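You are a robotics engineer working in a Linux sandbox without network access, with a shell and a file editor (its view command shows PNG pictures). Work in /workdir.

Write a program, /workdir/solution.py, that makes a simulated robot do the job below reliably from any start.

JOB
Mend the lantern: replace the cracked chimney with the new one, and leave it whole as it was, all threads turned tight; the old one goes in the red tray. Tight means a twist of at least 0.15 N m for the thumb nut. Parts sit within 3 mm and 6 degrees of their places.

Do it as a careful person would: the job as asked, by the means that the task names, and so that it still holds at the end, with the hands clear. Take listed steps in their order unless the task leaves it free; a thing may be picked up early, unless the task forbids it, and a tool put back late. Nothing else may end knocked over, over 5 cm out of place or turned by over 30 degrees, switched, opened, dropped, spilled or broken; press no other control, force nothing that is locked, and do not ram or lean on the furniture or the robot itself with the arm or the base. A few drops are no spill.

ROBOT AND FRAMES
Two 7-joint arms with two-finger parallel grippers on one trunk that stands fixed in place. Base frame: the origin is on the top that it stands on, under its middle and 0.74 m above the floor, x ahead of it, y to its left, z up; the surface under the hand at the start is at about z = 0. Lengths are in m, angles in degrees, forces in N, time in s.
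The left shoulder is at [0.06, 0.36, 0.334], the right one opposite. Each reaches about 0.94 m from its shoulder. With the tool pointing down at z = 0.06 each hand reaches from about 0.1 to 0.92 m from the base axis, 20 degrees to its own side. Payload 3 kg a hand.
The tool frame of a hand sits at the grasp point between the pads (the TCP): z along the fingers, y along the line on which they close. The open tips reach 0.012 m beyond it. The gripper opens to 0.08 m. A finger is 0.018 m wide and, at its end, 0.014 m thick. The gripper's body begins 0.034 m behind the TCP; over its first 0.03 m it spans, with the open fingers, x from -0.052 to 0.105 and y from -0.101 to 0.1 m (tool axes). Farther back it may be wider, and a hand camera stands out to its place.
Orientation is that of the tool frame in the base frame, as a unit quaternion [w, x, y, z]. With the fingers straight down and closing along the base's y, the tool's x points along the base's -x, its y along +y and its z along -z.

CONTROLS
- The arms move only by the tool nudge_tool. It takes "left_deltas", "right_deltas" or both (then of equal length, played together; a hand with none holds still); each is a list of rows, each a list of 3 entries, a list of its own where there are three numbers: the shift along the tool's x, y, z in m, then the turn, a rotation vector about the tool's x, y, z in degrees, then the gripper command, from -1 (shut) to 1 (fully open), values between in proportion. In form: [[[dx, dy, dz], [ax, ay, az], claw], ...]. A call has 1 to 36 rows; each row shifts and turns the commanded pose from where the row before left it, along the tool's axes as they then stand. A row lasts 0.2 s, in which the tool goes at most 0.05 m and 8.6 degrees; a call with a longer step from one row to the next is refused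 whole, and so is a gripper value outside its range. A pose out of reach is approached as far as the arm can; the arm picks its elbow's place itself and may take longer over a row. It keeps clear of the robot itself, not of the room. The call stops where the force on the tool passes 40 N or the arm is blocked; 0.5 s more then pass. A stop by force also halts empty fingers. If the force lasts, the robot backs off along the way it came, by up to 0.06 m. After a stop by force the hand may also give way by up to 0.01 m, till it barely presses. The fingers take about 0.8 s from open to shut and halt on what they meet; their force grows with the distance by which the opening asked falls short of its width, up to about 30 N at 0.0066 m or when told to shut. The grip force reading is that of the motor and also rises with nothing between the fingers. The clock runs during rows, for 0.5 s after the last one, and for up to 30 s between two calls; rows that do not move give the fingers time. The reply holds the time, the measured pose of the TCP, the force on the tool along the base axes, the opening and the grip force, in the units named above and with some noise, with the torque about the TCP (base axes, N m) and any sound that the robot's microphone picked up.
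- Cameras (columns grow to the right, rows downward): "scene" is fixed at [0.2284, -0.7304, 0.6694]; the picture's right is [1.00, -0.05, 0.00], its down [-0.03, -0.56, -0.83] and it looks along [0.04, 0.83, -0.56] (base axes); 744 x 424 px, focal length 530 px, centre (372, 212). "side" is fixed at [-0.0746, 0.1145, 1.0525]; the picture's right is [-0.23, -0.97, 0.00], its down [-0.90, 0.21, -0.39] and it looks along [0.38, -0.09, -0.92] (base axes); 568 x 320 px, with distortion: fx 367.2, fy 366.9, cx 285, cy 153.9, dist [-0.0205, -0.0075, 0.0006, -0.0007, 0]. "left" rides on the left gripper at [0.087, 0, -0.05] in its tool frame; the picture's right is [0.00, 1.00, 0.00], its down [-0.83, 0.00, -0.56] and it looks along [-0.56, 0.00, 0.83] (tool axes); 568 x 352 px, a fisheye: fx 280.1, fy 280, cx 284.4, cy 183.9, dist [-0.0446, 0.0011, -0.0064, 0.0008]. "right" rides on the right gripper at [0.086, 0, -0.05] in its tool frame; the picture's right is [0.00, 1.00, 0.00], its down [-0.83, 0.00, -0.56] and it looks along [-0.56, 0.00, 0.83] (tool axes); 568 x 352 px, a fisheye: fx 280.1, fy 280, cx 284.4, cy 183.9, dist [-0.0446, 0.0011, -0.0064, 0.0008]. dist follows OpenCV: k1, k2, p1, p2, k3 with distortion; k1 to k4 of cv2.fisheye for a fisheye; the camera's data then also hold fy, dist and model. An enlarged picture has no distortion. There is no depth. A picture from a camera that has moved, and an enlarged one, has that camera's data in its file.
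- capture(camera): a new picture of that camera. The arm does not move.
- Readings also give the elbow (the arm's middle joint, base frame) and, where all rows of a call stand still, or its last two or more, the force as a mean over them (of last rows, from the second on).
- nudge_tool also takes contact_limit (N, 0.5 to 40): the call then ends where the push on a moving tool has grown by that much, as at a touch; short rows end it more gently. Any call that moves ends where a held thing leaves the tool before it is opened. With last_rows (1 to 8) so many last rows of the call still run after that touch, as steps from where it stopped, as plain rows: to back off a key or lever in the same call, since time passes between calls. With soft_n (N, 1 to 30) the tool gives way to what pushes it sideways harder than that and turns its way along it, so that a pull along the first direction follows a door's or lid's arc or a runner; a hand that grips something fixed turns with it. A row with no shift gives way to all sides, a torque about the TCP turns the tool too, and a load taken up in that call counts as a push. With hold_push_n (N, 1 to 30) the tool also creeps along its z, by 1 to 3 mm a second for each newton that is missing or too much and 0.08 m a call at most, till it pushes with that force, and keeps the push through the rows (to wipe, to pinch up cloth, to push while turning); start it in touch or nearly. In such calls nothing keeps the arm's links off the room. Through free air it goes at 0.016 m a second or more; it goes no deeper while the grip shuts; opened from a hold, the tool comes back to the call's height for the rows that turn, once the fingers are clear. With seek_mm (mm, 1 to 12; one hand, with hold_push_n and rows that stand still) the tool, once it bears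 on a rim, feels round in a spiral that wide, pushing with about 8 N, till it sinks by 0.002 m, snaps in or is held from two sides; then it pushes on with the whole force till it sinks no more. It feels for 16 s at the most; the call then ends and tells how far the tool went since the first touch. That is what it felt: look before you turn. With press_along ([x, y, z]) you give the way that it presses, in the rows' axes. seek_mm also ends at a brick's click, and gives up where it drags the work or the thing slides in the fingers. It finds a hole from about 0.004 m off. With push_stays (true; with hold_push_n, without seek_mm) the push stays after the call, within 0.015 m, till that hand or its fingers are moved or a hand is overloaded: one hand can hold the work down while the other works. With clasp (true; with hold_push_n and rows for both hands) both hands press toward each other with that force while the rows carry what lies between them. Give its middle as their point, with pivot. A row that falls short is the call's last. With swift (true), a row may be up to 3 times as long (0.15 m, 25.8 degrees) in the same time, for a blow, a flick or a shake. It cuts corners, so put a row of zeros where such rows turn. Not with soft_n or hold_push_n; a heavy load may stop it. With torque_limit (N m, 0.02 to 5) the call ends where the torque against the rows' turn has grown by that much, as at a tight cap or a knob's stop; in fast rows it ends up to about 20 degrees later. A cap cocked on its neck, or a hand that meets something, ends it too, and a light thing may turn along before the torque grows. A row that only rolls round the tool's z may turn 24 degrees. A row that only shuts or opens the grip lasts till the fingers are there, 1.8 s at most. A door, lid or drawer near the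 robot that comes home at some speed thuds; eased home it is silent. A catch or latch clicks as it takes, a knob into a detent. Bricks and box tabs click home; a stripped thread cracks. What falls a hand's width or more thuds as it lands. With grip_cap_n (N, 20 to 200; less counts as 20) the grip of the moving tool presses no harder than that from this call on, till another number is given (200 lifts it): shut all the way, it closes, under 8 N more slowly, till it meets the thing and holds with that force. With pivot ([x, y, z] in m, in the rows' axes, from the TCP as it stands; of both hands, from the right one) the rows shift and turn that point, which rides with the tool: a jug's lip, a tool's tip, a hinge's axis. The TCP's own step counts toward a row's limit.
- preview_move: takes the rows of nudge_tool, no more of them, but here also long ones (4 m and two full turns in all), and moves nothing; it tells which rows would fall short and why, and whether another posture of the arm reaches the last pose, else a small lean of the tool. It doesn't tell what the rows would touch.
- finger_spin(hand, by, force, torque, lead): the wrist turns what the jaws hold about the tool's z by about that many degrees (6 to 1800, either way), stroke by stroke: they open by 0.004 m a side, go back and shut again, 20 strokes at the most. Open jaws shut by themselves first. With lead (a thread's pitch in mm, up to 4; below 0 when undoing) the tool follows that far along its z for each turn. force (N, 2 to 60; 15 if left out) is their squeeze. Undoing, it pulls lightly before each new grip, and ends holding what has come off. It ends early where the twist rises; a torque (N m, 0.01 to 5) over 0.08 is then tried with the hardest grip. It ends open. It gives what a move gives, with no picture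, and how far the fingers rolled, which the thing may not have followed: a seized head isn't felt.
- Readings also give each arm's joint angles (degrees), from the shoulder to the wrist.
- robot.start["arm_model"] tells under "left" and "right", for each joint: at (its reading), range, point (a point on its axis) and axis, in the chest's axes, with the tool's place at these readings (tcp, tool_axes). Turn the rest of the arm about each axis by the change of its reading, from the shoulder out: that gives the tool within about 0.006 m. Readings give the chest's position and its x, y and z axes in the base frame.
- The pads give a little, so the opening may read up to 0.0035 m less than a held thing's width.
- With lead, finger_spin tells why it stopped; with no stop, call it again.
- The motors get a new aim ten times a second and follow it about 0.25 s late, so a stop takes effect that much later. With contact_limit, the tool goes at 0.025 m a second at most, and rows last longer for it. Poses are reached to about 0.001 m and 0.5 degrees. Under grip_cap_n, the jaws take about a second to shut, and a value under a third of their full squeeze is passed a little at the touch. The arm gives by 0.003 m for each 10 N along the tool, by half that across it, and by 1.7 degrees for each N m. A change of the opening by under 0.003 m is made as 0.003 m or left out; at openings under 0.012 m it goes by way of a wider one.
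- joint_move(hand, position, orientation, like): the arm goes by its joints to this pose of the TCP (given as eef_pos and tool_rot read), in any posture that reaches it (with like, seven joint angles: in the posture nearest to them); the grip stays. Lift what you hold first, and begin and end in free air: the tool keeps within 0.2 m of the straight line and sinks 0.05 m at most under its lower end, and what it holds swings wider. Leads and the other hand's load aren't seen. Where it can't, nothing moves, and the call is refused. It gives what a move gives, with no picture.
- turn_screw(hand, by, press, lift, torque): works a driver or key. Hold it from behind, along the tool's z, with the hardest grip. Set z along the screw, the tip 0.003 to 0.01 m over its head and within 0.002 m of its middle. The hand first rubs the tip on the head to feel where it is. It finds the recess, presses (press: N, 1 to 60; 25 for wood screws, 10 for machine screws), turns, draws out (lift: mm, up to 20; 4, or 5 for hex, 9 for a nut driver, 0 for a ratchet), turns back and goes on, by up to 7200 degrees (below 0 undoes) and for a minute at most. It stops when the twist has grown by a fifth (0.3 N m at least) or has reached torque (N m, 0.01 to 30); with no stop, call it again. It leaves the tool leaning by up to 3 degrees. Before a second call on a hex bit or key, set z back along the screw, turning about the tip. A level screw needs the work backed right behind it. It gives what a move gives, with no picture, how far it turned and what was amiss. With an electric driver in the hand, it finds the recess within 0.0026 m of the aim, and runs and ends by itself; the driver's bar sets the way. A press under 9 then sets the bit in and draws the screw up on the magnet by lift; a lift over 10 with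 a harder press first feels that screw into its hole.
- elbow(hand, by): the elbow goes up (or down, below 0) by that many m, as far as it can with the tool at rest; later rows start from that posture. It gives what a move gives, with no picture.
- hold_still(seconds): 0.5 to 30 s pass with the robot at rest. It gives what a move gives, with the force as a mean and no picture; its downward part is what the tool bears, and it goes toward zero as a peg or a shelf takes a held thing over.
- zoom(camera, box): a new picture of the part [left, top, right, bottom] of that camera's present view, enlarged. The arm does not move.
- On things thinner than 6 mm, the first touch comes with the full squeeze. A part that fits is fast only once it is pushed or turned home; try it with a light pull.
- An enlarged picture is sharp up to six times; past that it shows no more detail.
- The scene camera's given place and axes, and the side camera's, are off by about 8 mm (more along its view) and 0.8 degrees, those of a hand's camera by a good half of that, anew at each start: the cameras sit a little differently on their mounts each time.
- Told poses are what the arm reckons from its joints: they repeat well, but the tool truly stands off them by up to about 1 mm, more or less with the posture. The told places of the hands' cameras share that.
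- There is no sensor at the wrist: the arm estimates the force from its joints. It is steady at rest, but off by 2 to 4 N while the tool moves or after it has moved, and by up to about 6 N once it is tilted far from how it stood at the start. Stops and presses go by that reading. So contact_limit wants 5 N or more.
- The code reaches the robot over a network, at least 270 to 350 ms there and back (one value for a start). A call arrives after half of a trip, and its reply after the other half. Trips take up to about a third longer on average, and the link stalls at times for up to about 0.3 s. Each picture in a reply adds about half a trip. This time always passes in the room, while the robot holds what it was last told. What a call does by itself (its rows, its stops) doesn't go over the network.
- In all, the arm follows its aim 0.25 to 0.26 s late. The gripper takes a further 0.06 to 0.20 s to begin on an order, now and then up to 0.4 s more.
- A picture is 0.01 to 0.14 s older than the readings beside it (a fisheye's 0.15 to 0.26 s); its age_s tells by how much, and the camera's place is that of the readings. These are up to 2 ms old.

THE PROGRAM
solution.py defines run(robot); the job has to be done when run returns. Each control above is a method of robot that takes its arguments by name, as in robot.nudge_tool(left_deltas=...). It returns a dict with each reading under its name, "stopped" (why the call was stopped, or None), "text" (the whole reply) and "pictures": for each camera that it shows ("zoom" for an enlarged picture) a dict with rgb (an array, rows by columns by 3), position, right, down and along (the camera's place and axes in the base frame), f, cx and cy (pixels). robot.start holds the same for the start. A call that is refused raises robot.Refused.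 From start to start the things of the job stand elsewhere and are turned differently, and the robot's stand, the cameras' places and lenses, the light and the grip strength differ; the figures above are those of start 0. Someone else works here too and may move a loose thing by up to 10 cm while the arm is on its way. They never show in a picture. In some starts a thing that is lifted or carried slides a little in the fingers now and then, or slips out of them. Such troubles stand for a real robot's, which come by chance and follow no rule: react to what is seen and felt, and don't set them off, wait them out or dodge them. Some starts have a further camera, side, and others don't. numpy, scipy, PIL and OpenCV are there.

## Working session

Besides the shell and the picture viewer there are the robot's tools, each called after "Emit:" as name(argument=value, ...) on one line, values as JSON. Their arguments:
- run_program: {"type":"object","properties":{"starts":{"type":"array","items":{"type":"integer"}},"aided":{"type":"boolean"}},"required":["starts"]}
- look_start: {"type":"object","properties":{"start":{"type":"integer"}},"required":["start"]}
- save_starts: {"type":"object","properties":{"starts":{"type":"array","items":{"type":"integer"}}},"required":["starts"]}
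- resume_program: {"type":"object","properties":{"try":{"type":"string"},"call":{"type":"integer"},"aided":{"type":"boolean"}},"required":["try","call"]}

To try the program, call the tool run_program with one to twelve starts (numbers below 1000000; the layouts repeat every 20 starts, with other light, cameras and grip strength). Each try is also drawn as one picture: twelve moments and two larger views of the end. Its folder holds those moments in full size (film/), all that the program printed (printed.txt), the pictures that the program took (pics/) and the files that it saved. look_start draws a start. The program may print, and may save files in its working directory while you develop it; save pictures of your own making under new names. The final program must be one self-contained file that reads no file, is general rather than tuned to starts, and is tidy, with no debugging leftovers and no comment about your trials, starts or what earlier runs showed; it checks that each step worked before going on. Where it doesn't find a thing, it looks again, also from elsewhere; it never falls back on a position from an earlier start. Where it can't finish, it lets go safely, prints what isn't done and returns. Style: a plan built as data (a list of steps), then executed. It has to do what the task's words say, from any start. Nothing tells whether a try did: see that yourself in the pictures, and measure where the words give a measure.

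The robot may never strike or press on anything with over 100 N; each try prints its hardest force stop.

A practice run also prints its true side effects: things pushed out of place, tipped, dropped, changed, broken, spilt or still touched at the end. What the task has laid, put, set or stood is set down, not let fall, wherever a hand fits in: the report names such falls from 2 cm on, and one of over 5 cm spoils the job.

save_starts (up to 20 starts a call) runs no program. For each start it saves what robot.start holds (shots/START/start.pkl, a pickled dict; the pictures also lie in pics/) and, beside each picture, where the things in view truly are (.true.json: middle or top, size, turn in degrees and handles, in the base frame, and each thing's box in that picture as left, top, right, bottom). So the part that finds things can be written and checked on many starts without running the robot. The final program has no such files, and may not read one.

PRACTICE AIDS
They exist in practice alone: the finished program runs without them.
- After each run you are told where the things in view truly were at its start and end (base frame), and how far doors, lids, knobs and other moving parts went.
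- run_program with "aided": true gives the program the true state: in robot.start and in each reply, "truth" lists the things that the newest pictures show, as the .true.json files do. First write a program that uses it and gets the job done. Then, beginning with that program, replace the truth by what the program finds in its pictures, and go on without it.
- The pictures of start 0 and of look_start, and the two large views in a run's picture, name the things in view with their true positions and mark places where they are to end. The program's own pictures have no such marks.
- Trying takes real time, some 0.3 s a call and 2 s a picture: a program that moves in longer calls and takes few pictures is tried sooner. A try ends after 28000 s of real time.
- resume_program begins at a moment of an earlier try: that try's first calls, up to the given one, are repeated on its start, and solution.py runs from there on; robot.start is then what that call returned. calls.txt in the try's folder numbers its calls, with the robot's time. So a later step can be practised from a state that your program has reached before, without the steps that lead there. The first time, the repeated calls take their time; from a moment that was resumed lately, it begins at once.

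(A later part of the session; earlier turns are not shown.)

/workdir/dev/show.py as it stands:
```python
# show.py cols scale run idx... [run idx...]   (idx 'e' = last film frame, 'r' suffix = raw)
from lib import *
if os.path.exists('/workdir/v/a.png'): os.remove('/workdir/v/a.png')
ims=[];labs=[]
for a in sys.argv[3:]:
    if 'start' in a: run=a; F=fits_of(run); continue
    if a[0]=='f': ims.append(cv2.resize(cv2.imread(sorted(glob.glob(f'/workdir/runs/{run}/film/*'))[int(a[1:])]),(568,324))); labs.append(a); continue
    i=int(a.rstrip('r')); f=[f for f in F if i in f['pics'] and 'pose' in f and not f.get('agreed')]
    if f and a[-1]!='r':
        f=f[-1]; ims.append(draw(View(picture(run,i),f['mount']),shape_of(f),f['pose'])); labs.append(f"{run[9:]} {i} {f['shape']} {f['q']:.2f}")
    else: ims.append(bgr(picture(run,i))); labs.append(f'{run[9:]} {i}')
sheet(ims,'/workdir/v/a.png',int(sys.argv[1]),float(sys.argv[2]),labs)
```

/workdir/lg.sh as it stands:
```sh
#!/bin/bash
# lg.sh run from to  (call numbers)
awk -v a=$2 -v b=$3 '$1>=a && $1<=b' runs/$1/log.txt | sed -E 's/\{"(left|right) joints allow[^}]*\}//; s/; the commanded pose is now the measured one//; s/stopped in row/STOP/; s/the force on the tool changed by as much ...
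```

```bash
cd /workdir && grep -n "TROUBLE\|=====" runs/022_start31/log.txt | cut -c1-150; n=$(grep '===== start the second' runs/022_start31/log.txt | awk '{print $1}') && ./lg.sh 022_start31 $((n+14)) $((n+42)) 200
```

```text
1:   0    0.0 ===== find the lantern, the new chimney and the red tray
7:   6    6.5 ===== calibrate the left hand's camera
21:  19   35.0 ===== calibrate the right hand's camera
37:  34   62.0 ===== unscrew the first thumb nut
123: 105  222.6 TROUBLE the right arm was stopped: stopped in row 9 (right hand): the held thing left the tool; the commanded pose is now the measured
156: 134  273.0 ===== lay the first thumb nut aside
170: 144  305.2 ===== unscrew the second thumb nut
258: 216  473.2 ===== lay the second thumb nut aside
272: 226  503.9 ===== take off the hood and lay it aside
296: 246  550.8 ===== stand the cracked chimney in the red tray
302: 251  564.5 TROUBLE the lantern's foot is not seen where it should be
328: 276  615.7 ===== seat the new chimney in the lantern
353: 300  669.2 ===== put the hood back on
362: 308  691.7 TROUBLE the hood is not seen where it should be
368: 313  702.6 TROUBLE the hood is not seen where it should be
382: 326  737.5 TROUBLE the pair of studs is not seen where it should be
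427: 367  824.8 ===== start the first thumb nut on its stud
462: 399  891.1 ===== screw the first thumb nut down
512: 439  984.9 ===== start the second thumb nut on its stud
550: 475 1053.4 TROUBLE the second thumb nut is not seen where it should be
557: 481 1066.1 TROUBLE the second thumb nut is not seen where it should be
564: 487 1078.5 TROUBLE the second thumb nut is not seen where it should be
571: 493 1090.9 TROUBLE the second thumb nut is not seen where it should be
578: 499 1103.2 TROUBLE the second thumb nut is not seen where it should be
 453 1022.9 FIT hood pic 164 q=0.77 [249.8,-14.9,142.8,-44.1] moved [-3.1,0.4,1.1,-0.3] err [-0.2,0.1,0.8] 1 tilt 0.0
 454 1022.9 FIT nut pic 165 q=0.81 [252.1,-14.5,284.8,44.1,0.2,0.1] moved [0.1,0.4] err [0.1,0.5,0.8] 43 tilt 0.0
 455 1026.3 l 6 [289.1,-53.3,300.1] y-89.2 j7=-0.6 F [0.4,-0.2,-0.3] Tz -0.01 gap 0.0226 33.4 
 456 1031.6 l 12 cl9 [288.6,-52.3,188.2] y-89.0 j7=1.6 F [0.6,-0.2,-1.2] Tz 0.08 gap 0.0226 33.3 
 457 1031.6 FIT stud pic 166 q=0.94 [289.3,-57.1,144.9,0.0] moved [-0.7,-3.2,-1.1,0.0] err [0.0,-2.2,-1.1] 44 tilt 0.0
 458 1034.0 l 4 [289.2,-52.3,189.0] y0.2 j7=69.8 F [0.2,-2.0,-0.8] Tz -0.13 gap 0.0226 33.4 
 459 1034.0 FIT stud pic 167 q=0.90 [291.4,-54.8,144.9,0.0] moved [1.4,-0.9,-1.1,0.0] err [2.1,0.1,-1.1] 44 tilt 0.0
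 459 1034.0 AGREED [289.3,-54.7,146.8,0.0] err [0.0,0.2,0.8] 44 tilt 0.0
 460 1034.0 FIT nut pic 168 q=0.80 [290.5,-51.5,173.5,88.6,-0.3,-0.2] moved [0.9,0.3,-0.2,0.0] err [0.5,0.5,1.5] 43 tilt 1.0
 461 1036.3 l 1 d[-2.1,-1.4,-0.0] [287.7,-53.7,188.5] y0.8 j7=70.8 F [0.1,-0.8,-1.2] Tz -0.14 gap 0.0226 32.8 
 462 1038.4 l 2 cl9 [286.7,-53.8,169.1] y0.8 j7=75.7 F [-0.9,-0.7,0.7] Tz 0.01 gap 0.0226 32.5 STOP 2 (left hand): touch; the commanded pose now lies on the row's line,as far along as the tool got 
 463 1039.7 l 1 d[1.2,-1.5,1.5] cl9 [288.9,-55.0,170.4] y0.9 j7=75.7 F [2.3,-3.4,-1.2] Tz -0.16 gap 0.0226 32.5 STOP 1 (left hand): touch; the commanded pose now lies on the row's line,as far along as
 464 1040.8 l 1 d[-0.6,-0.3,0.1] [287.8,-54.7,170.6] y0.9 j7=74.8 F [1.3,-2.5,0.5] Tz -0.02 gap 0.0229 32.4 
 465 1041.8 l 1 d[0.1,-0.3,0.0] [287.6,-54.9,170.6] y0.9 j7=74.9 F [2.0,-2.6,0.0] Tz -0.05 gap 0.0226 32.9 
 466 1043.4 l 4 cl5 [287.6,-55.1,168.5] y0.9 j7=75.4 F [0.2,-1.9,0.6] Tz 0.0 gap 0.0226 32.6 STOP 3 (left hand): touch; the commanded pose now lies on the row's line,as far along as the tool got 
 467 1043.4 FIT nut pic 169 q=0.79 [291.1,-54.8,152.9,89.3,0.8,-0.3] moved [2.1,-0.2,-0.0,0.0] err [0.1,0.2,0.9] 43 tilt 0.0
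 468 1045.1 l 1 d[-0.0,0.0,5.0] [287.9,-55.1,173.6] y0.9 j7=74.3 F [0.3,-0.4,-0.4] Tz -0.1 gap 0.0226 33.4 
 469 1045.1 FIT nut pic 170 q=0.80 [291.2,-54.4,157.6,89.3,0.1,0.0] moved [-0.0,0.1,-0.4,0.0] err [0.2,0.6,0.6] 43 tilt 1.0
 470 1046.8 l 1 d[-1.7,-0.2,-0.0] [285.9,-55.5,173.1] y0.9 j7=74.4 F [0.3,-1.8,-1.4] Tz -0.09 gap 0.0226 33.3 
 471 1047.9 l 1 d[-0.0,0.0,-2.6] cl9 [285.6,-55.5,170.9] y0.8 j7=74.9 F [0.3,-0.7,-0.4] Tz -0.08 gap 0.0226 33.1 
 472 1049.4 l 4 cl5 [285.9,-55.5,169.5] y0.9 j7=75.3 F [0.9,-0.4,-0.8] Tz -0.01 gap 0.0226 32.6 STOP 3 (left hand): touch; the commanded pose now lies on the row's line,as far along as the tool got 
 473 1049.4 FIT nut pic 171 q=0.80 [289.2,-55.1,153.7,89.3,0.1,0.0] moved [-0.0,-0.2,0.1,0.0] err [0.2,-0.1,0.7] 43 tilt 1.0
 474 1053.4 l 9 [285.5,-55.3,169.5] y-89.4 j7=2.2 F [-0.8,-1.3,-0.9] Tz -0.05 gap 0.0319 0.1 
 475 1053.4 FIT nut pic 172 q=0.34 [290.4,-56.5,149.3,0.0] moved [1.1,-1.8,-2.7,0.0] err [7.4,3.5,4.3] 48 tilt 25.0
 475 1053.4 TROUBLE the second thumb nut is not seen where it should be
 476 1055.8 l 4 [285.5,-54.6,301.8] y-89.4 j7=-0.9 F [1.3,-0.4,-1.3] Tz -0.1 gap 0.0316 0.0 
 477 1057.9 l 6 [249.0,-13.9,301.8] y-44.2 j7=44.0 F [-1.2,-0.9,0.0] Tz -0.06 gap 0.0316 0.0 
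 478 1057.9 FIT hood pic 173 q=0.63 [252.1,-14.3,142.4,-45.2] moved [2.3,0.6,-0.4,-1.0] err [0.1,0.7,0.4] -0 tilt 0.0
 479 1060.7 l 6 [290.4,-53.2,301.9] y-90.5 j7=-2.1 F [-0.9,-2.1,-0.7] Tz -0.14 gap 0.0316 0.0 
 480 1066.1 l 12 cl9 [291.6,-53.7,188.2] y-90.2 j7=-0.5 F [-1.1,-2.4,0.0] Tz 0.01 gap 0.0316 0.0 
 481 1066.1 FIT nut pic 174 q=0.20 [296.8,-53.1,153.0,0.0] moved [5.3,0.9,4.0,0.0] err [13.8,5.9,8.0] 49 tilt 25.0
 481 1066.1 TROUBLE the second thumb nut is not seen where it should be
```

```bash
cd /workdir && n=$(grep -m1 'TROUBLE the second' runs/022_start34/log.txt | awk '{print $1}') && ./lg.sh 022_start34 $((n-14)) $((n+6)) 200
```

```text
 380 813.4 r 24 cap200 [408.4,143.1,162.9] y102.5 j7=-50.0 F [-0.2,-1.9,0.3] Tz 0.03 gap 0.032 0.1 
 381 813.4 FIT nut pic 139 q=0.96 [407.5,143.1,147.1,0.0] moved [-0.2,0.2,-0.1,0.0] err [-1.5,0.1,0.1] 57 tilt 0.0
 382 815.6 r 4 [407.9,142.8,162.8] y-167.1 j7=-135.0 F [0.7,-0.6,0.5] Tz -0.05 gap 0.032 0.1 
 383 815.6 FIT nut pic 140 q=0.97 [407.5,143.1,147.2,0.0] moved [-0.2,0.3,-0.1,0.0] err [-1.5,0.1,0.2] 57 tilt 0.0
 383 815.6 AGREED [407.4,143.1,147.1,0.0] err [-1.6,0.1,0.1] 57 tilt 0.0
 384 817.4 r 1 d[-0.2,0.2,-0.4] [408.0,142.9,162.9] y-167.6 j7=-134.5 F [0.5,-0.1,0.5] Tz -0.04 gap 0.032 0.2 
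 385 818.5 r 1 d[-0.3,0.1,-0.5] [407.5,144.0,161.7] y-167.6 j7=-134.4 F [0.0,-0.5,0.6] Tz -0.02 gap 0.032 0.0 
 386 819.6 r 1 d[0.0,-0.5,0.3] [407.2,142.7,161.6] y-167.6 j7=-134.5 F [0.3,-0.6,0.6] Tz -0.04 gap 0.032 0.0 
 386 819.6 ===== start the second thumb nut on its stud
 387 821.2 r 4 [407.5,142.7,302.9] y-167.6 j7=-135.6 F [1.9,-0.4,-0.2] Tz -0.08 gap 0.032 0.1 
 388 825.3 r 15 [399.9,-400.8,449.4] y89.8 j7=-87.1 F [0.8,-0.9,0.5] Tz 0.07 gap 0.032 0.0 
 389 827.9 l 8 [629.9,278.2,300.1] y-53.0 j7=-44.7 F [1.8,0.0,0.3] Tz -0.05 gap 0.024 0.0 
 390 827.9 FIT nut pic 141 q=0.82 [630.2,278.1,-3.0,23.4] moved [0.6,-0.5,-3.0,0.0] err [2.2,-1.9,-3.0] 29 tilt 0.0
 391 829.8 l 1 d[0.0] [629.4,278.6,300.2] y-53.2 j7=-44.9 F [1.6,0.3,0.4] Tz -0.05 gap 0.032 0.0 
 392 830.9 l 1 d[0.6,-0.5,0.0] [629.4,278.6,300.2] y-53.2 j7=-44.9 F [1.6,0.3,0.3] Tz -0.05 gap 0.032 0.1 
 393 843.4 l 29 cl9 [628.0,278.7,13.8] y-53.2 j7=-44.1 F [0.7,0.2,1.7] Tz 0.0 gap 0.032 0.1 
 394 843.4 FIT nut pic 142 q=0.02 [626.6,274.5,-0.2,23.4] moved [-3.5,-3.6,-0.2,0.0] err [-29.4,-75.5,-0.2] 30 tilt 0.0
 394 843.4 TROUBLE the second thumb nut is not seen where it should be
 395 846.5 l 8 [629.5,278.8,300.5] y-53.2 j7=-44.7 F [1.4,1.0,-0.7] Tz 0.02 gap 0.032 0.1 
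 396 846.5 FIT nut pic 143 q=0.00 [638.8,278.7,-2.1,23.4] moved [8.7,0.6,-2.1,0.0] err [-17.2,-71.3,-2.1] 30 tilt 0.0
 396 846.5 TROUBLE the second thumb nut is not seen where it should be
 397 848.4 l 2 [630.3,278.6,369.6] y-53.2 j7=-44.8 F [0.0,0.6,-0.3] Tz -0.08 gap 0.032 0.1 
 398 848.4 SCAN NUT [144] [655.2,348.1]:0.87 [430.2,188.1]:0.51 [705.2,145.6]:0.48
 399 853.1 l 14 [654.4,348.9,301.2] y54.0 j7=54.5 F [-0.4,0.5,2.1] Tz 0.03 gap 0.032 0.1 
 400 853.1 FIT nut pic 145 q=0.84 [657.7,351.5,-3.8,0.0] moved [2.6,3.4,-3.8,0.0] err [1.7,1.5,-3.8] 7 tilt 0.0
```

```bash
cd /workdir && n=$(grep -m1 'TROUBLE the right arm was' runs/022_start30/log.txt | awk '{print $1}') && ./lg.sh 022_start30 $((n-5)) $((n+1)) 200; grep -A400 'TROUBLE the right arm was' runs/022_start30/log.txt | grep -v "nudge\|TROUBLE the first thumb nut is not seen" | cut -c1-170 | sed 's/, /,/g' | head -50; grep  "FIT nut" runs/022_start30/log.txt | tail -8 | cut -c1-170
```

```text
 111 213.7 r 1 d[-0.2,0.5,0.0] [306.5,69.8,167.1] y20.9 j7=44.7 F [-0.7,-1.9,-0.7] Tz -0.04 gap 0.0327 0.2 
 112 215.2 r 1 d[0.0] cap200 [307.0,68.8,167.3] y20.9 j7=44.6 F [0.2,-4.2,-0.8] Tz -0.19 gap 0.0228 39.5 
 113 217.8 r 9 [306.9,70.0,192.1] y20.9 j7=42.0 F [-1.2,-1.2,-2.0] Tz -0.25 gap 0.0228 38.9 
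 114 217.8 FIT stud pic 47 q=0.94 [308.3,69.8,144.7,0.0] moved [1.3,0.3,-1.3,0.0] err [1.1,1.2,-1.3] -70 tilt 0.0
 114 217.8 ===== lay the first thumb nut aside
 114 217.8 SPOT left 51 [430.0,390.0,0.0] -40
 114 217.8 SPOT right 51 [630.0,-380.0,0.0] 43
 114 217.8 SPOT right 51 [630.0,-380.0,0.0] 43
 115 220.8 r 6 [306.6,70.1,302.0] y20.9 j7=34.9 F [-1.2,-0.3,-1.9] Tz -0.08 gap 0.0228 39.2 
 116 226.0 r 28 [567.6,-293.3,301.8] y38.9 j7=-31.4 F [-2.3,0.9,-1.2] Tz -0.05 gap 0.0 29.8 STOP 23 (right hand): the held thing left the tool 
 116 226.0 TROUBLE the right arm was stopped: STOP 23 (right hand): the held thing left the tool
 117 227.2 r 1 d[0.0] [567.8,-293.6,301.7] y38.8 j7=-31.3 F [-1.6,0.8,-0.9] Tz -0.14 gap 0.012 0.2 
 117 227.2 SPOT left 51 [430.0,390.0,0.0] -40
 117 227.2 SPOT right 51 [630.0,-380.0,0.0] 43
 116  226.0 TROUBLE the right arm was stopped: stopped in row 23 (right hand): the held thing left the tool; the commanded pose is now the measured one
 117  227.2    SPOT left 51 [430.0,390.0,0.0] -40
 117  227.2    SPOT right 51 [630.0,-380.0,0.0] 43
 119  229.3    FIT nut pic 48 q=0.00 [569.6,-282.3,-4.1,0.0,0.0,0.0] moved [2.3,10.3,-4.1,0.0] err [66.6,-73.3,-4.1] 45 tilt 180.0
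 121  231.4    SCAN NUT [49] [664.8,-92.6,0.0,0.0]:0.60 [367.3,-160.1,0.0,0.0]:0.56 [504.8,-215.1,0.0,0.0]:0.54
 123  234.6    FIT nut pic 50 q=0.22 [358.6,-161.2,1.1,0.0,0.0,0.0] moved [-8.7,-1.1,1.1,0.0] err [-144.4,47.8,1.1] 45 tilt 180.0
 125  237.5    FIT nut pic 51 q=0.51 [502.7,-209.2,6.6,0.0,0.0,0.0] moved [-2.1,5.9,6.6,0.0] err [-0.3,-0.2,6.6] 45 tilt 180.0
 127  241.1    SCAN NUT [52] [419.8,-265.1,0.0,0.0]:0.54 [367.3,-160.1,0.0,0.0]:0.53 [434.8,-320.1,0.0,0.0]:0.52
 129  243.4    FIT nut pic 53 q=0.12 [410.3,-277.8,12.2,0.0,0.0,0.0] moved [-9.5,-12.6,12.2,0.0] err [-92.7,-68.8,12.2] 45 tilt 180.0
 131  246.0    FIT nut pic 54 q=0.20 [358.8,-161.2,1.4,0.0,0.0,0.0] moved [-8.5,-1.0,1.4,0.0] err [-144.2,47.8,1.4] 45 tilt 180.0
 133  251.5    SCAN NUT [55] [504.8,-210.1,0.0,0.0]:0.68 [429.8,-320.1,0.0,0.0]:0.55 [704.8,-155.1,0.0,0.0]:0.55
 135  255.6    FIT nut pic 56 q=0.51 [502.3,-209.1,7.9,0.0,0.0,0.0] moved [-2.5,1.0,7.9,0.0] err [-0.7,-0.1,7.9] 45 tilt 180.0
 137  258.9    FIT nut pic 57 q=0.32 [421.1,-323.1,-8.5,0.0,0.0,0.0] moved [-8.7,-2.9,-8.5,0.0] err [-81.9,-114.1,-8.5] 45 tilt 180.0
 143  265.3    SCAN NUT [58,59,60,61] [497.5,-215.0,0.0,0.0]:0.67 [420.0,-325.0,0.0,0.0]:0.60 [497.5,157.5,0.0,0.0]:0.57
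 146  272.3    SCAN NUT [62] [637.5,-57.5,0.0,0.0]:0.65 [365.0,-160.0,0.0,0.0]:0.57 [505.0,-212.5,0.0,0.0]:0.57
 148  275.2    FIT nut pic 63 q=0.18 [359.7,-163.7,11.4,0.0,0.0,0.0] moved [-5.3,-3.7,11.4,0.0] err [-143.3,45.3,11.4] 45 tilt 180.0
 150  278.2    FIT nut pic 64 q=0.53 [502.8,-208.8,6.5,0.0,0.0,0.0] moved [-2.2,3.7,6.5,0.0] err [-0.2,0.2,6.5] 45 tilt 180.0
 152  280.6    SCAN NUT [65] [500.0,-215.0,0.0,0.0]:0.64 [360.0,-160.0,0.0,0.0]:0.62 [345.0,-275.0,0.0,0.0]:0.57
 154  282.7    FIT nut pic 66 q=0.48 [502.5,-208.4,5.0,0.0,0.0,0.0] moved [2.5,6.6,5.0,0.0] err [-0.5,0.6,5.0] 45 tilt 180.0
 156  285.6    FIT nut pic 67 q=0.18 [359.4,-163.3,9.1,0.0,0.0,0.0] moved [-0.6,-3.3,9.1,0.0] err [-143.6,45.7,9.1] 45 tilt 180.0
 158  289.3    SCAN NUT [68] [557.5,112.5,0.0,0.0]:0.82 [320.0,25.0,0.0,0.0]:0.57 [342.5,340.0,0.0,0.0]:0.53
 160  292.0    FIT nut pic 69 q=0.13 [330.3,18.9,13.6,0.0,0.0,0.0] moved [10.3,-6.1,13.6,0.0] err [61.3,54.9,-132.4] -70 tilt 0.0
 162  296.5    FIT nut pic 70 q=0.10 [356.4,328.9,7.9,0.0,0.0,0.0] moved [13.9,-11.1,7.9,0.0] err [87.4,364.9,-138.1] -70 tilt 0.0
 164  302.6    SCAN NUT [71] [420.0,-325.0,0.0,0.0]:0.67 [250.0,-390.0,0.0,0.0]:0.60 [132.5,-390.0,0.0,0.0]:0.55
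 166  306.4    FIT nut pic 72 q=0.28 [421.3,-324.2,-2.8,0.0,0.0,0.0] moved [1.3,0.8,-2.8,0.0] err [-81.7,-115.2,-2.8] 45 tilt 180.0
 168  309.9    FIT nut pic 73 q=0.38 [254.6,-387.0,5.2,0.0,0.0,0.0] moved [4.6,3.0,5.2,0.0] err [-248.4,-178.0,5.2] 45 tilt 180.0
 168  309.9 TROUBLE the first thumb nut is not to be found
 168  309.9    SPOT left 51 [430.0,390.0,0.0] -40
 168  309.9    SPOT right 51 [630.0,-380.0,0.0] 43
 170  313.5    FIT nut pic 74 q=0.00 [561.8,-302.5,0.0,0.0,0.0,0.0] moved [-5.5,-9.9,0.0,0.0] err [58.8,-93.5,0.0] 45 tilt 180.0
 172  315.5    SCAN NUT [75] [504.8,-212.6,0.0,0.0]:0.58 [367.3,-160.1,0.0,0.0]:0.57 [664.8,-92.6,0.0,0.0]:0.55
 174  317.7    FIT nut pic 76 q=0.55 [502.0,-209.6,8.9,0.0,0.0,0.0] moved [-2.8,3.1,8.9,0.0] err [-1.0,-0.6,8.9] 45 tilt 180.0
 176  320.6    FIT nut pic 77 q=0.20 [358.9,-163.0,6.8,0.0,0.0,0.0] moved [-8.4,-2.9,6.8,0.0] err [-144.1,46.0,6.8] 45 tilt 180.0
 178  324.2    SCAN NUT [78] [419.8,-265.1,0.0,0.0]:0.55 [374.8,-167.6,0.0,0.0]:0.51 [434.8,-317.6,0.0,0.0]:0.49
 180  327.3    FIT nut pic 79 q=0.11 [410.5,-278.4,13.0,0.0,0.0,0.0] moved [-9.3,-13.3,13.0,0.0] err [-92.5,-69.4,13.0] 45 tilt 180.0
 182  329.9    FIT nut pic 80 q=0.19 [362.8,-163.4,3.2,0.0,0.0,0.0] moved [-12.0,4.3,3.2,0.0] err [-140.2,45.6,3.2] 45 tilt 180.0
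 184  335.6    SCAN NUT [81] [507.3,-210.1,0.0,0.0]:0.74 [704.8,-155.1,0.0,0.0]:0.55 [542.3,-157.6,0.0,0.0]:0.55
 186  339.7    FIT nut pic 82 q=0.54 [502.4,-209.2,8.3,0.0,0.0,0.0] moved [-4.8,0.9,8.3,0.0] err [-0.6,-0.2,8.3] 45 tilt 180.0
 188  342.4    FIT nut pic 83 q=0.03 [708.3,-144.9,-10.8,0.0,0.0,0.0] moved [3.5,10.3,-10.8,0.0] err [205.3,64.1,-10.8] 45 tilt 180.0
 194  348.1    SCAN NUT [84,85,86,87] [497.5,-212.5,0.0,0.0]:0.63 [425.0,-325.0,0.0,0.0]:0.55 [530.0,245.0,0.0,0.0]:0.51
 197  355.5    SCAN NUT [88] [635.0,-60.0,0.0,0.0]:0.65 [367.5,-160.0,0.0,0.0]:0.56 [505.0,-212.5,0.0,0.0]:0.56
 199  358.4    FIT nut pic 89 q=0.16 [359.5,-162.8,7.0,0.0,0.0,0.0] moved [-8.0,-2.8,7.0,0.0] err [-143.5,46.2,7.0] 45 tilt 180.0
 201  361.3    FIT nut pic 90 q=0.51 [502.6,-209.1,7.0,0.0,0.0,0.0] moved [-2.4,3.4,7.0,0.0] err [-0.4,-0.1,7.0] 45 tilt 180.0
 203  363.7    SCAN NUT [91] [360.0,-160.0,0.0,0.0]:0.67 [500.0,-212.5,0.0,0.0]:0.62 [565.0,-132.5,0.0,0.0]:0.52
 205  366.9    FIT nut pic 92 q=0.17 [358.8,-161.8,4.5,0.0,0.0,0.0] moved [-1.2,-1.8,4.5,0.0] err [-144.2,47.2,4.5] 45 tilt 180.0
 207  369.9    FIT nut pic 93 q=0.53 [502.5,-209.2,6.8,0.0,0.0,0.0] moved [2.5,3.3,6.8,0.0] err [-0.5,-0.2,6.8] 45 tilt 180.0
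 209  373.9    SCAN NUT [94] [567.5,150.0,0.0,0.0]:0.55 [545.0,272.5,0.0,0.0]:0.52 [330.0,87.5,0.0,0.0]:0.51
 211  376.5    FIT nut pic 95 q=0.02 [555.8,268.3,-10.4,0.0,0.0,0.0] moved [10.8,-4.2,-10.4,0.0] err [286.8,304.3,-156.4] -70 tilt 0.0
 213  381.1    FIT nut pic 96 q=0.14 [319.9,77.0,5.0,0.0,0.0,0.0] moved [-10.1,-10.5,5.0,0.0] err [50.9,113.0,-141.0] -70 tilt 0.0
 215  386.1    SCAN NUT [97] [360.0,-160.0,0.0,0.0]:0.63 [197.5,-217.5,0.0,0.0]:0.56 [130.0,-322.5,0.0,0.0]:0.54
 239  429.1    FIT nut pic 109 q=0.03 [708.3, -142.5, -8.0, 0.0, 0.0, 0.0] moved [3.5, 10.1, -8.0, 0.0] err [205.3, 66.5, -8.0] 45 tilt 180.0
 248  439.9    FIT nut pic 115 q=0.20 [358.6, -161.9, 3.8, 0.0, 0.0, 0.0] moved [-1.4, -4.4, 3.8, 0.0] err [-144.4, 47.1, 3.8] 45 tilt 180.0
 250  443.0    FIT nut pic 116 q=0.48 [502.4, -209.1, 5.9, 0.0, 0.0, 0.0] moved [-2.6, 3.4, 5.9, 0.0] err [-0.6, -0.1, 5.9] 45 tilt 180.0
 254  447.6    FIT nut pic 118 q=0.30 [301.7, -54.6, -8.1, 0.0, 0.0, 0.0] moved [-5.8, 5.4, -8.1, 0.0] err [32.7, -18.6, -154.1] -70 tilt 0.0
 256  450.6    FIT nut pic 119 q=0.56 [502.4, -209.2, 6.9, 0.0, 0.0, 0.0] moved [2.4, 0.8, 6.9, 0.0] err [-0.6, -0.2, 6.9] 45 tilt 180.0
 260  465.9    FIT nut pic 120 q=0.29 [502.5, -213.0, 9.1, 0.0, 0.0, 0.0] moved [0.1, -3.8, 2.2, 0.0] err [-0.5, -4.0, 9.1] 45 tilt 180.0
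 264  475.7    FIT nut pic 121 q=0.67 [502.1, -209.4, 9.1, 0.0, 0.0, 0.0] moved [-0.4, -0.2, 2.2, 0.0] err [-0.9, -0.4, 9.1] 45 tilt 180.0
 267  490.1    FIT nut pic 122 q=0.22 [503.9, -208.8, 6.2, 0.0, 0.0, 0.0] moved [1.8, 0.6, -2.9, 0.0] err [0.9, 0.2, 6.2] 45 tilt 180.0
```

```bash
cd /workdir && grep "TROUBLE\|=====" runs/022_start37/log.txt | cut -c1-110 | uniq -f2 | head -40; n=$(grep -m1 'TROUBLE the second' runs/022_start37/log.txt | awk '{print $1}') && ./lg.sh 022_start37 $((n-7)) $((n+3)) 170;  n=$(grep -m1 'TROUBLE the right arm was' runs/022_start37/log.txt | awk '{print $1}') && ./lg.sh 022_start37 $((n-1)) $((n+34)) 170
```

```text
   0    0.0 ===== find the lantern, the new chimney and the red tray
   6    6.5 ===== calibrate the left hand's camera
  19   34.3 ===== calibrate the right hand's camera
  34   64.2 ===== unscrew the first thumb nut
 124  251.6 ===== lay the first thumb nut aside
 134  281.7 ===== unscrew the second thumb nut
 207  441.3 ===== lay the second thumb nut aside
 217  469.8 TROUBLE the second thumb nut is not seen where it should be
 270  571.0 ===== take off the hood and lay it aside
 291  614.5 ===== stand the cracked chimney in the red tray
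 306  645.1 TROUBLE the right arm was stopped: stopped in row 4 (right hand): the held thing left the tool; th
 333  700.2 ===== seat the new chimney in the lantern
 359  754.0 ===== put the hood back on
 370  782.0 TROUBLE the left arm was stopped: stopped in row 6 (left hand): the held thing left the tool; the 
 400  842.2 ===== start the first thumb nut on its stud
 432  907.1 ===== screw the first thumb nut down
 477 1004.2 ===== start the second thumb nut on its stud
 485 1030.1 TROUBLE the second thumb nut is not seen where it should be
 538 1116.9 TROUBLE the left arm does not reach that far
 540 1119.2 TROUBLE the second thumb nut is not seen where it should be
 540 1119.2 TROUBLE the second thumb nut is not to be found
 542 1123.3 TROUBLE the second thumb nut is not seen where it should be
 572 1167.8 TROUBLE the left arm does not reach that far
 574 1171.5 TROUBLE the second thumb nut is not seen where it should be
 623 1242.3 TROUBLE the second thumb nut is not to be found
 210 448.0 FIT nut pic 85 q=0.91 [699.1,179.4,286.7,22.2,-0.3,-0.3] moved [-0.1,0.5,-0.3,0.0] err [0.1,0.4,-0.3] 64 tilt 0.0
 211 449.6 l 1 d[-0.2] [698.8,179.5,302.6] y-90.9 j7=-71.7 F [-0.1,-2.3,0.7] Tz 0.09 gap 0.0227 41.0 
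 212 461.4 l 28 cl9 [700.1,179.6,28.3] y-90.9 j7=-68.6 F [-0.2,-0.4,1.8] Tz 0.1 gap 0.0227 40.9 
 213 464.3 l 9 cl5 [700.6,179.6,15.9] y-90.9 j7=-68.5 F [-0.5,-0.6,0.8] Tz 0.07 gap 0.0227 41.2 STOP 9 (left hand): touch; the commanded pose now lies on the row's line,a
 214 465.7 l 1 d[0.0] [700.6,179.6,15.8] y-90.9 j7=-68.5 F [-0.4,-0.5,0.7] Tz 0.07 gap 0.0328 0.0 
 215 467.6 l 5 [699.7,179.4,55.7] y-90.8 j7=-69.2 F [-0.4,-0.8,0.3] Tz 0.06 gap 0.0328 0.0 
 216 469.8 l 7 [700.0,179.8,301.7] y-91.0 j7=-72.0 F [0.1,-1.4,0.2] Tz 0.16 gap 0.0328 0.0 
 217 469.8 FIT nut pic 86 q=0.30 [701.3,179.9,-2.3,22.2] moved [0.4,0.3,-2.3,0.0] err [0.3,0.9,-2.3] 64 tilt 0.0
 217 469.8 TROUBLE the second thumb nut is not seen where it should be
 217 469.8 SPOT left 50 [700.0,180.0,0.0] -91
 217 469.8 SPOT right 51 [560.0,-380.0,0.0] 43
 218 471.9 l 2 [700.4,180.0,301.4] y-80.8 j7=-62.3 F [-1.0,-0.3,0.3] Tz 0.12 gap 0.0328 0.1 
 219 471.9 FIT nut pic 87 q=0.36 [701.4,177.8,-13.0,22.2] moved [0.5,-1.9,-13.0,0.0] err [0.4,-1.2,-13.0] 64 tilt 0.0
 219 471.9 TROUBLE the second thumb nut is not seen where it should be
 220 474.0 l 3 [700.4,180.2,369.7] y-60.7 j7=-42.9 F [0.8,-0.6,-0.1] Tz 0.01 gap 0.0328 0.0 
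 305 643.6 r 5 [581.3,11.9,150.7] y76.4 j7=-39.5 F [0.1,0.7,-2.8] Tz 0.07 gap 0.058 20.8 
 306 645.1 r 8 [581.3,12.7,218.5] y76.5 j7=-39.7 F [-0.1,-0.3,-0.8] Tz 0.12 gap 0.0437 0.0 STOP 4 (right hand): the held thing left the tool 
 306 645.1 TROUBLE the right arm was stopped: STOP 4 (right hand): the held thing left the tool
 307 646.6 r 1 d[0.0] [581.3,12.7,218.7] y76.5 j7=-39.7 F [-0.2,-0.3,-0.5] Tz 0.13 gap 0.0558 0.2 
 308 648.0 r 3 [580.6,12.6,302.6] y76.4 j7=-39.9 F [-0.1,1.3,-0.7] Tz 0.0 gap 0.0558 0.0 
 309 651.3 r 8 [435.5,-231.6,371.2] y63.8 j7=-43.2 F [-0.6,1.3,-0.6] Tz 0.19 gap 0.0558 0.0 
 310 651.3 SCAN TRAY [118] [435.0,-232.5,0.0,20.0]:0.91 [387.5,-250.0,0.0,20.0]:0.46 [415.0,-185.0,0.0,20.0]:0.46
 311 655.3 r 8 [580.0,10.5,302.6] y111.0 j7=-74.6 F [0.2,1.9,-1.1] Tz 0.01 gap 0.0558 0.0 
 312 655.3 FIT foot pic 119 q=0.49 [579.5,11.8,-0.7,111.3] moved [-0.5,0.1,-0.7,-0.0] err [-0.5,0.8,-0.7] -1 tilt 0.0
 313 658.5 r 5 [581.1,12.2,302.1] y76.4 j7=-40.7 F [-0.3,1.4,-0.9] Tz 0.16 gap 0.0558 0.2 
 314 658.5 FIT top_rim pic 120 q=0.87 [580.9,10.8,17.2,110.0] moved [-0.1,-1.5,-0.5,0.0] err [-0.1,0.8,-0.8] -1 tilt 0.0
 315 660.4 r 1 d[0.0] [581.1,12.1,302.2] y76.4 j7=-40.7 F [-0.4,1.4,-0.9] Tz 0.17 gap 0.0797 0.0 
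 316 661.5 r 1 d[-0.1,-1.5,0.0] [581.0,10.5,302.2] y76.4 j7=-40.8 F [-0.1,2.0,-1.1] Tz 0.24 gap 0.0797 0.0 
 317 669.4 r 18 cl9 [580.6,10.4,125.9] y76.4 j7=-41.5 F [-0.4,1.4,1.2] Tz 0.16 gap 0.0797 0.0 
 318 669.4 FIT top_rim pic 121 q=0.63 [581.4,10.9,17.8,110.0] moved [0.4,0.0,0.5,0.0] err [0.4,0.9,-0.2] -1 tilt 0.0
 319 671.0 r 1 d[0.5,0.3,0.5] [581.6,11.3,126.2] y76.4 j7=-41.5 F [-0.9,1.1,1.0] Tz 0.15 gap 0.0797 0.1 
 320 673.3 r 1 d[0.0] cap23 [581.3,11.4,127.0] y76.4 j7=-41.4 F [-0.7,1.1,0.4] Tz 0.06 gap 0.0578 20.6 
 321 675.1 r 5 [581.0,10.7,151.4] y76.4 j7=-41.3 F [-0.4,0.4,-3.1] Tz 0.08 gap 0.0578 20.2 
 322 677.6 r 8 [581.5,10.6,302.1] y76.4 j7=-41.0 F [0.3,1.2,-2.4] Tz 0.11 gap 0.0578 20.4 
 323 681.5 r 15 [434.6,-233.0,302.3] y63.9 j7=-41.1 F [-0.6,2.4,-1.4] Tz 0.15 gap 0.0578 20.4 
 324 681.5 FIT bottom_rim pic 122 q=0.72 [433.5,-233.4,192.8,97.4,-0.0,0.1] moved [-0.8,0.1,-0.3,0.0] err [0.5,0.6,-0.2] -1 tilt 0.0
 325 688.2 r 14 cl9 [435.0,-232.4,169.6] y63.9 j7=-42.7 F [0.0,1.0,-0.2] Tz 0.17 gap 0.0578 20.1 
 326 688.2 SCAN TRAY [123] [432.5,-232.5,0.0,20.0]:0.72 [305.0,-362.5]:0.00 [305.0,-362.5]:0.00
 327 689.9 r 1 d[0.7,0.2,-0.0] [434.9,-232.5,169.7] y63.9 j7=-42.7 F [-0.1,1.0,-0.3] Tz 0.16 gap 0.0578 20.5 
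 328 692.3 r 4 cl9 [435.5,-232.3,130.6] y63.9 j7=-44.3 F [0.6,1.5,0.5] Tz 0.15 gap 0.0578 20.3 
 329 695.5 r 11 cl5 [435.4,-232.6,114.1] y63.9 j7=-45.4 F [0.3,0.9,1.0] Tz 0.3 gap 0.0578 20.9 STOP 11 (right hand): touch; the commanded pose now lies on the row's line,
 330 696.8 r 1 d[0.0] [435.4,-232.6,114.0] y63.9 j7=-45.4 F [0.6,0.8,1.0] Tz 0.3 gap 0.0797 0.1 
 331 698.5 r 4 [434.8,-232.8,154.1] y63.9 j7=-43.3 F [0.3,0.6,-1.1] Tz -0.04 gap 0.0797 0.1 
 332 700.2 r 4 [434.4,-232.7,301.4] y63.9 j7=-41.7 F [0.6,0.8,-0.8] Tz 0.14 gap 0.0797 0.1 
 333 700.2 FIT top_rim pic 124 q=0.78 [435.0,-233.4,5.0,97.4] moved [0.4,-0.3,-0.0,0.0] err [0.0,0.6,-0.0] -1 tilt 0.0
 333 700.2 ===== seat the new chimney in the lantern
 334 702.9 r 6 [399.1,-400.4,450.2] y89.7 j7=-80.5 F [-0.2,2.0,0.5] Tz 0.21 gap 0.0797 0.0 
 335 706.3 l 12 [579.1,12.2,301.8] y-68.5 j7=-19.4 F [-0.1,0.5,0.1] Tz -0.02 gap 0.0239 0.0 
 336 706.3 FIT foot pic 125 q=0.69 [580.7,10.8,-0.6,111.7] moved [1.2,-1.0,-0.6,0.3] err [0.7,-0.2,-0.6] -0 tilt 0.0
 337 709.8 l 9 [419.0,315.2,302.2] y-52.2 j7=-65.9 F [0.2,-1.9,1.5] Tz 0.12 gap 0.0239 0.0 
 338 709.8 FIT top_rim pic 126 q=0.88 [420.0,319.4,6.0,0.0] moved [-0.0,4.4,1.0,0.0] err [1.0,0.4,1.0] -75 tilt 0.0
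 339 712.0 l 1 d[0.0] [419.2,315.0,302.1] y-52.2 j7=-65.7 F [0.0,-1.7,1.3] Tz 0.11 gap 0.0799 0.1 
 340 713.0 l 1 d[-0.0,4.4,-0.0] [419.2,319.5,302.0] y-51.4 j7=-65.5 F [-0.6,-1.3,0.1] Tz 0.05 gap 0.0799 0.0 
```

```bash
cd /workdir && grep -h "FIT nut" runs/022_start37/log.txt | awk '$1>=217 && $1<=272' | cut -c1-150 | sed 's/, /,/g' | awk '{print $1,$6,$7,$8,$11,$12}' | head -30; python3 dev/show.py 4 0.8 022_start37 86 86r 87 87r 022_start30 51r 51 121r 122r 022_start31 172r 174r 173 022_start38 f-1
```

```text
217 86 q=0.30 [701.3,179.9,-2.3,22.2,0.0,0.0] err [0.3,0.9,-2.3]
219 87 q=0.36 [701.4,177.8,-13.0,22.2,0.0,0.0] err [0.4,-1.2,-13.0]
223 89 q=0.37 [701.5,176.9,-16.4,0.0,0.0,0.0] err [0.5,-2.1,-16.4]
225 90 q=0.05 [538.9,238.5,11.1,0.0,0.0,0.0] err [-162.1,59.5,11.1]
229 92 q=0.44 [699.2,184.7,19.2,0.0,0.0,0.0] err [-1.8,5.7,19.2]
231 93 q=0.04 [536.9,230.9,11.0,0.0,0.0,0.0] err [-164.1,51.9,11.0]
235 95 q=0.40 [701.0,184.4,16.5,0.0,0.0,0.0] err [-0.0,5.4,16.5]
237 96 q=0.03 [564.0,319.1,-10.8,0.0,0.0,0.0] err [-137.0,140.1,-10.8]
248 102 q=0.47 [699.6,184.5,16.9,0.0,0.0,0.0] err [-1.4,5.5,16.9]
250 103 q=0.24 [593.2,81.5,-10.7,0.0,0.0,0.0] err [-107.8,-97.5,-10.7]
254 105 q=0.81 [701.3,177.2,-4.2,0.0,0.0,0.0] err [0.3,-1.8,-4.2]
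257 106 q=0.94 [700.5,179.9,0.5,0.0,0.0,0.0] err [-0.5,0.9,0.5]
263 107 q=0.90 [700.1,180.3,285.9,-9.4,-0.0,-0.0] err [0.1,0.3,0.9]
270 108 q=0.84 [700.5,178.7,-2.9,-9.8,0.0,0.0] err [0.5,-1.3,-2.9]
```

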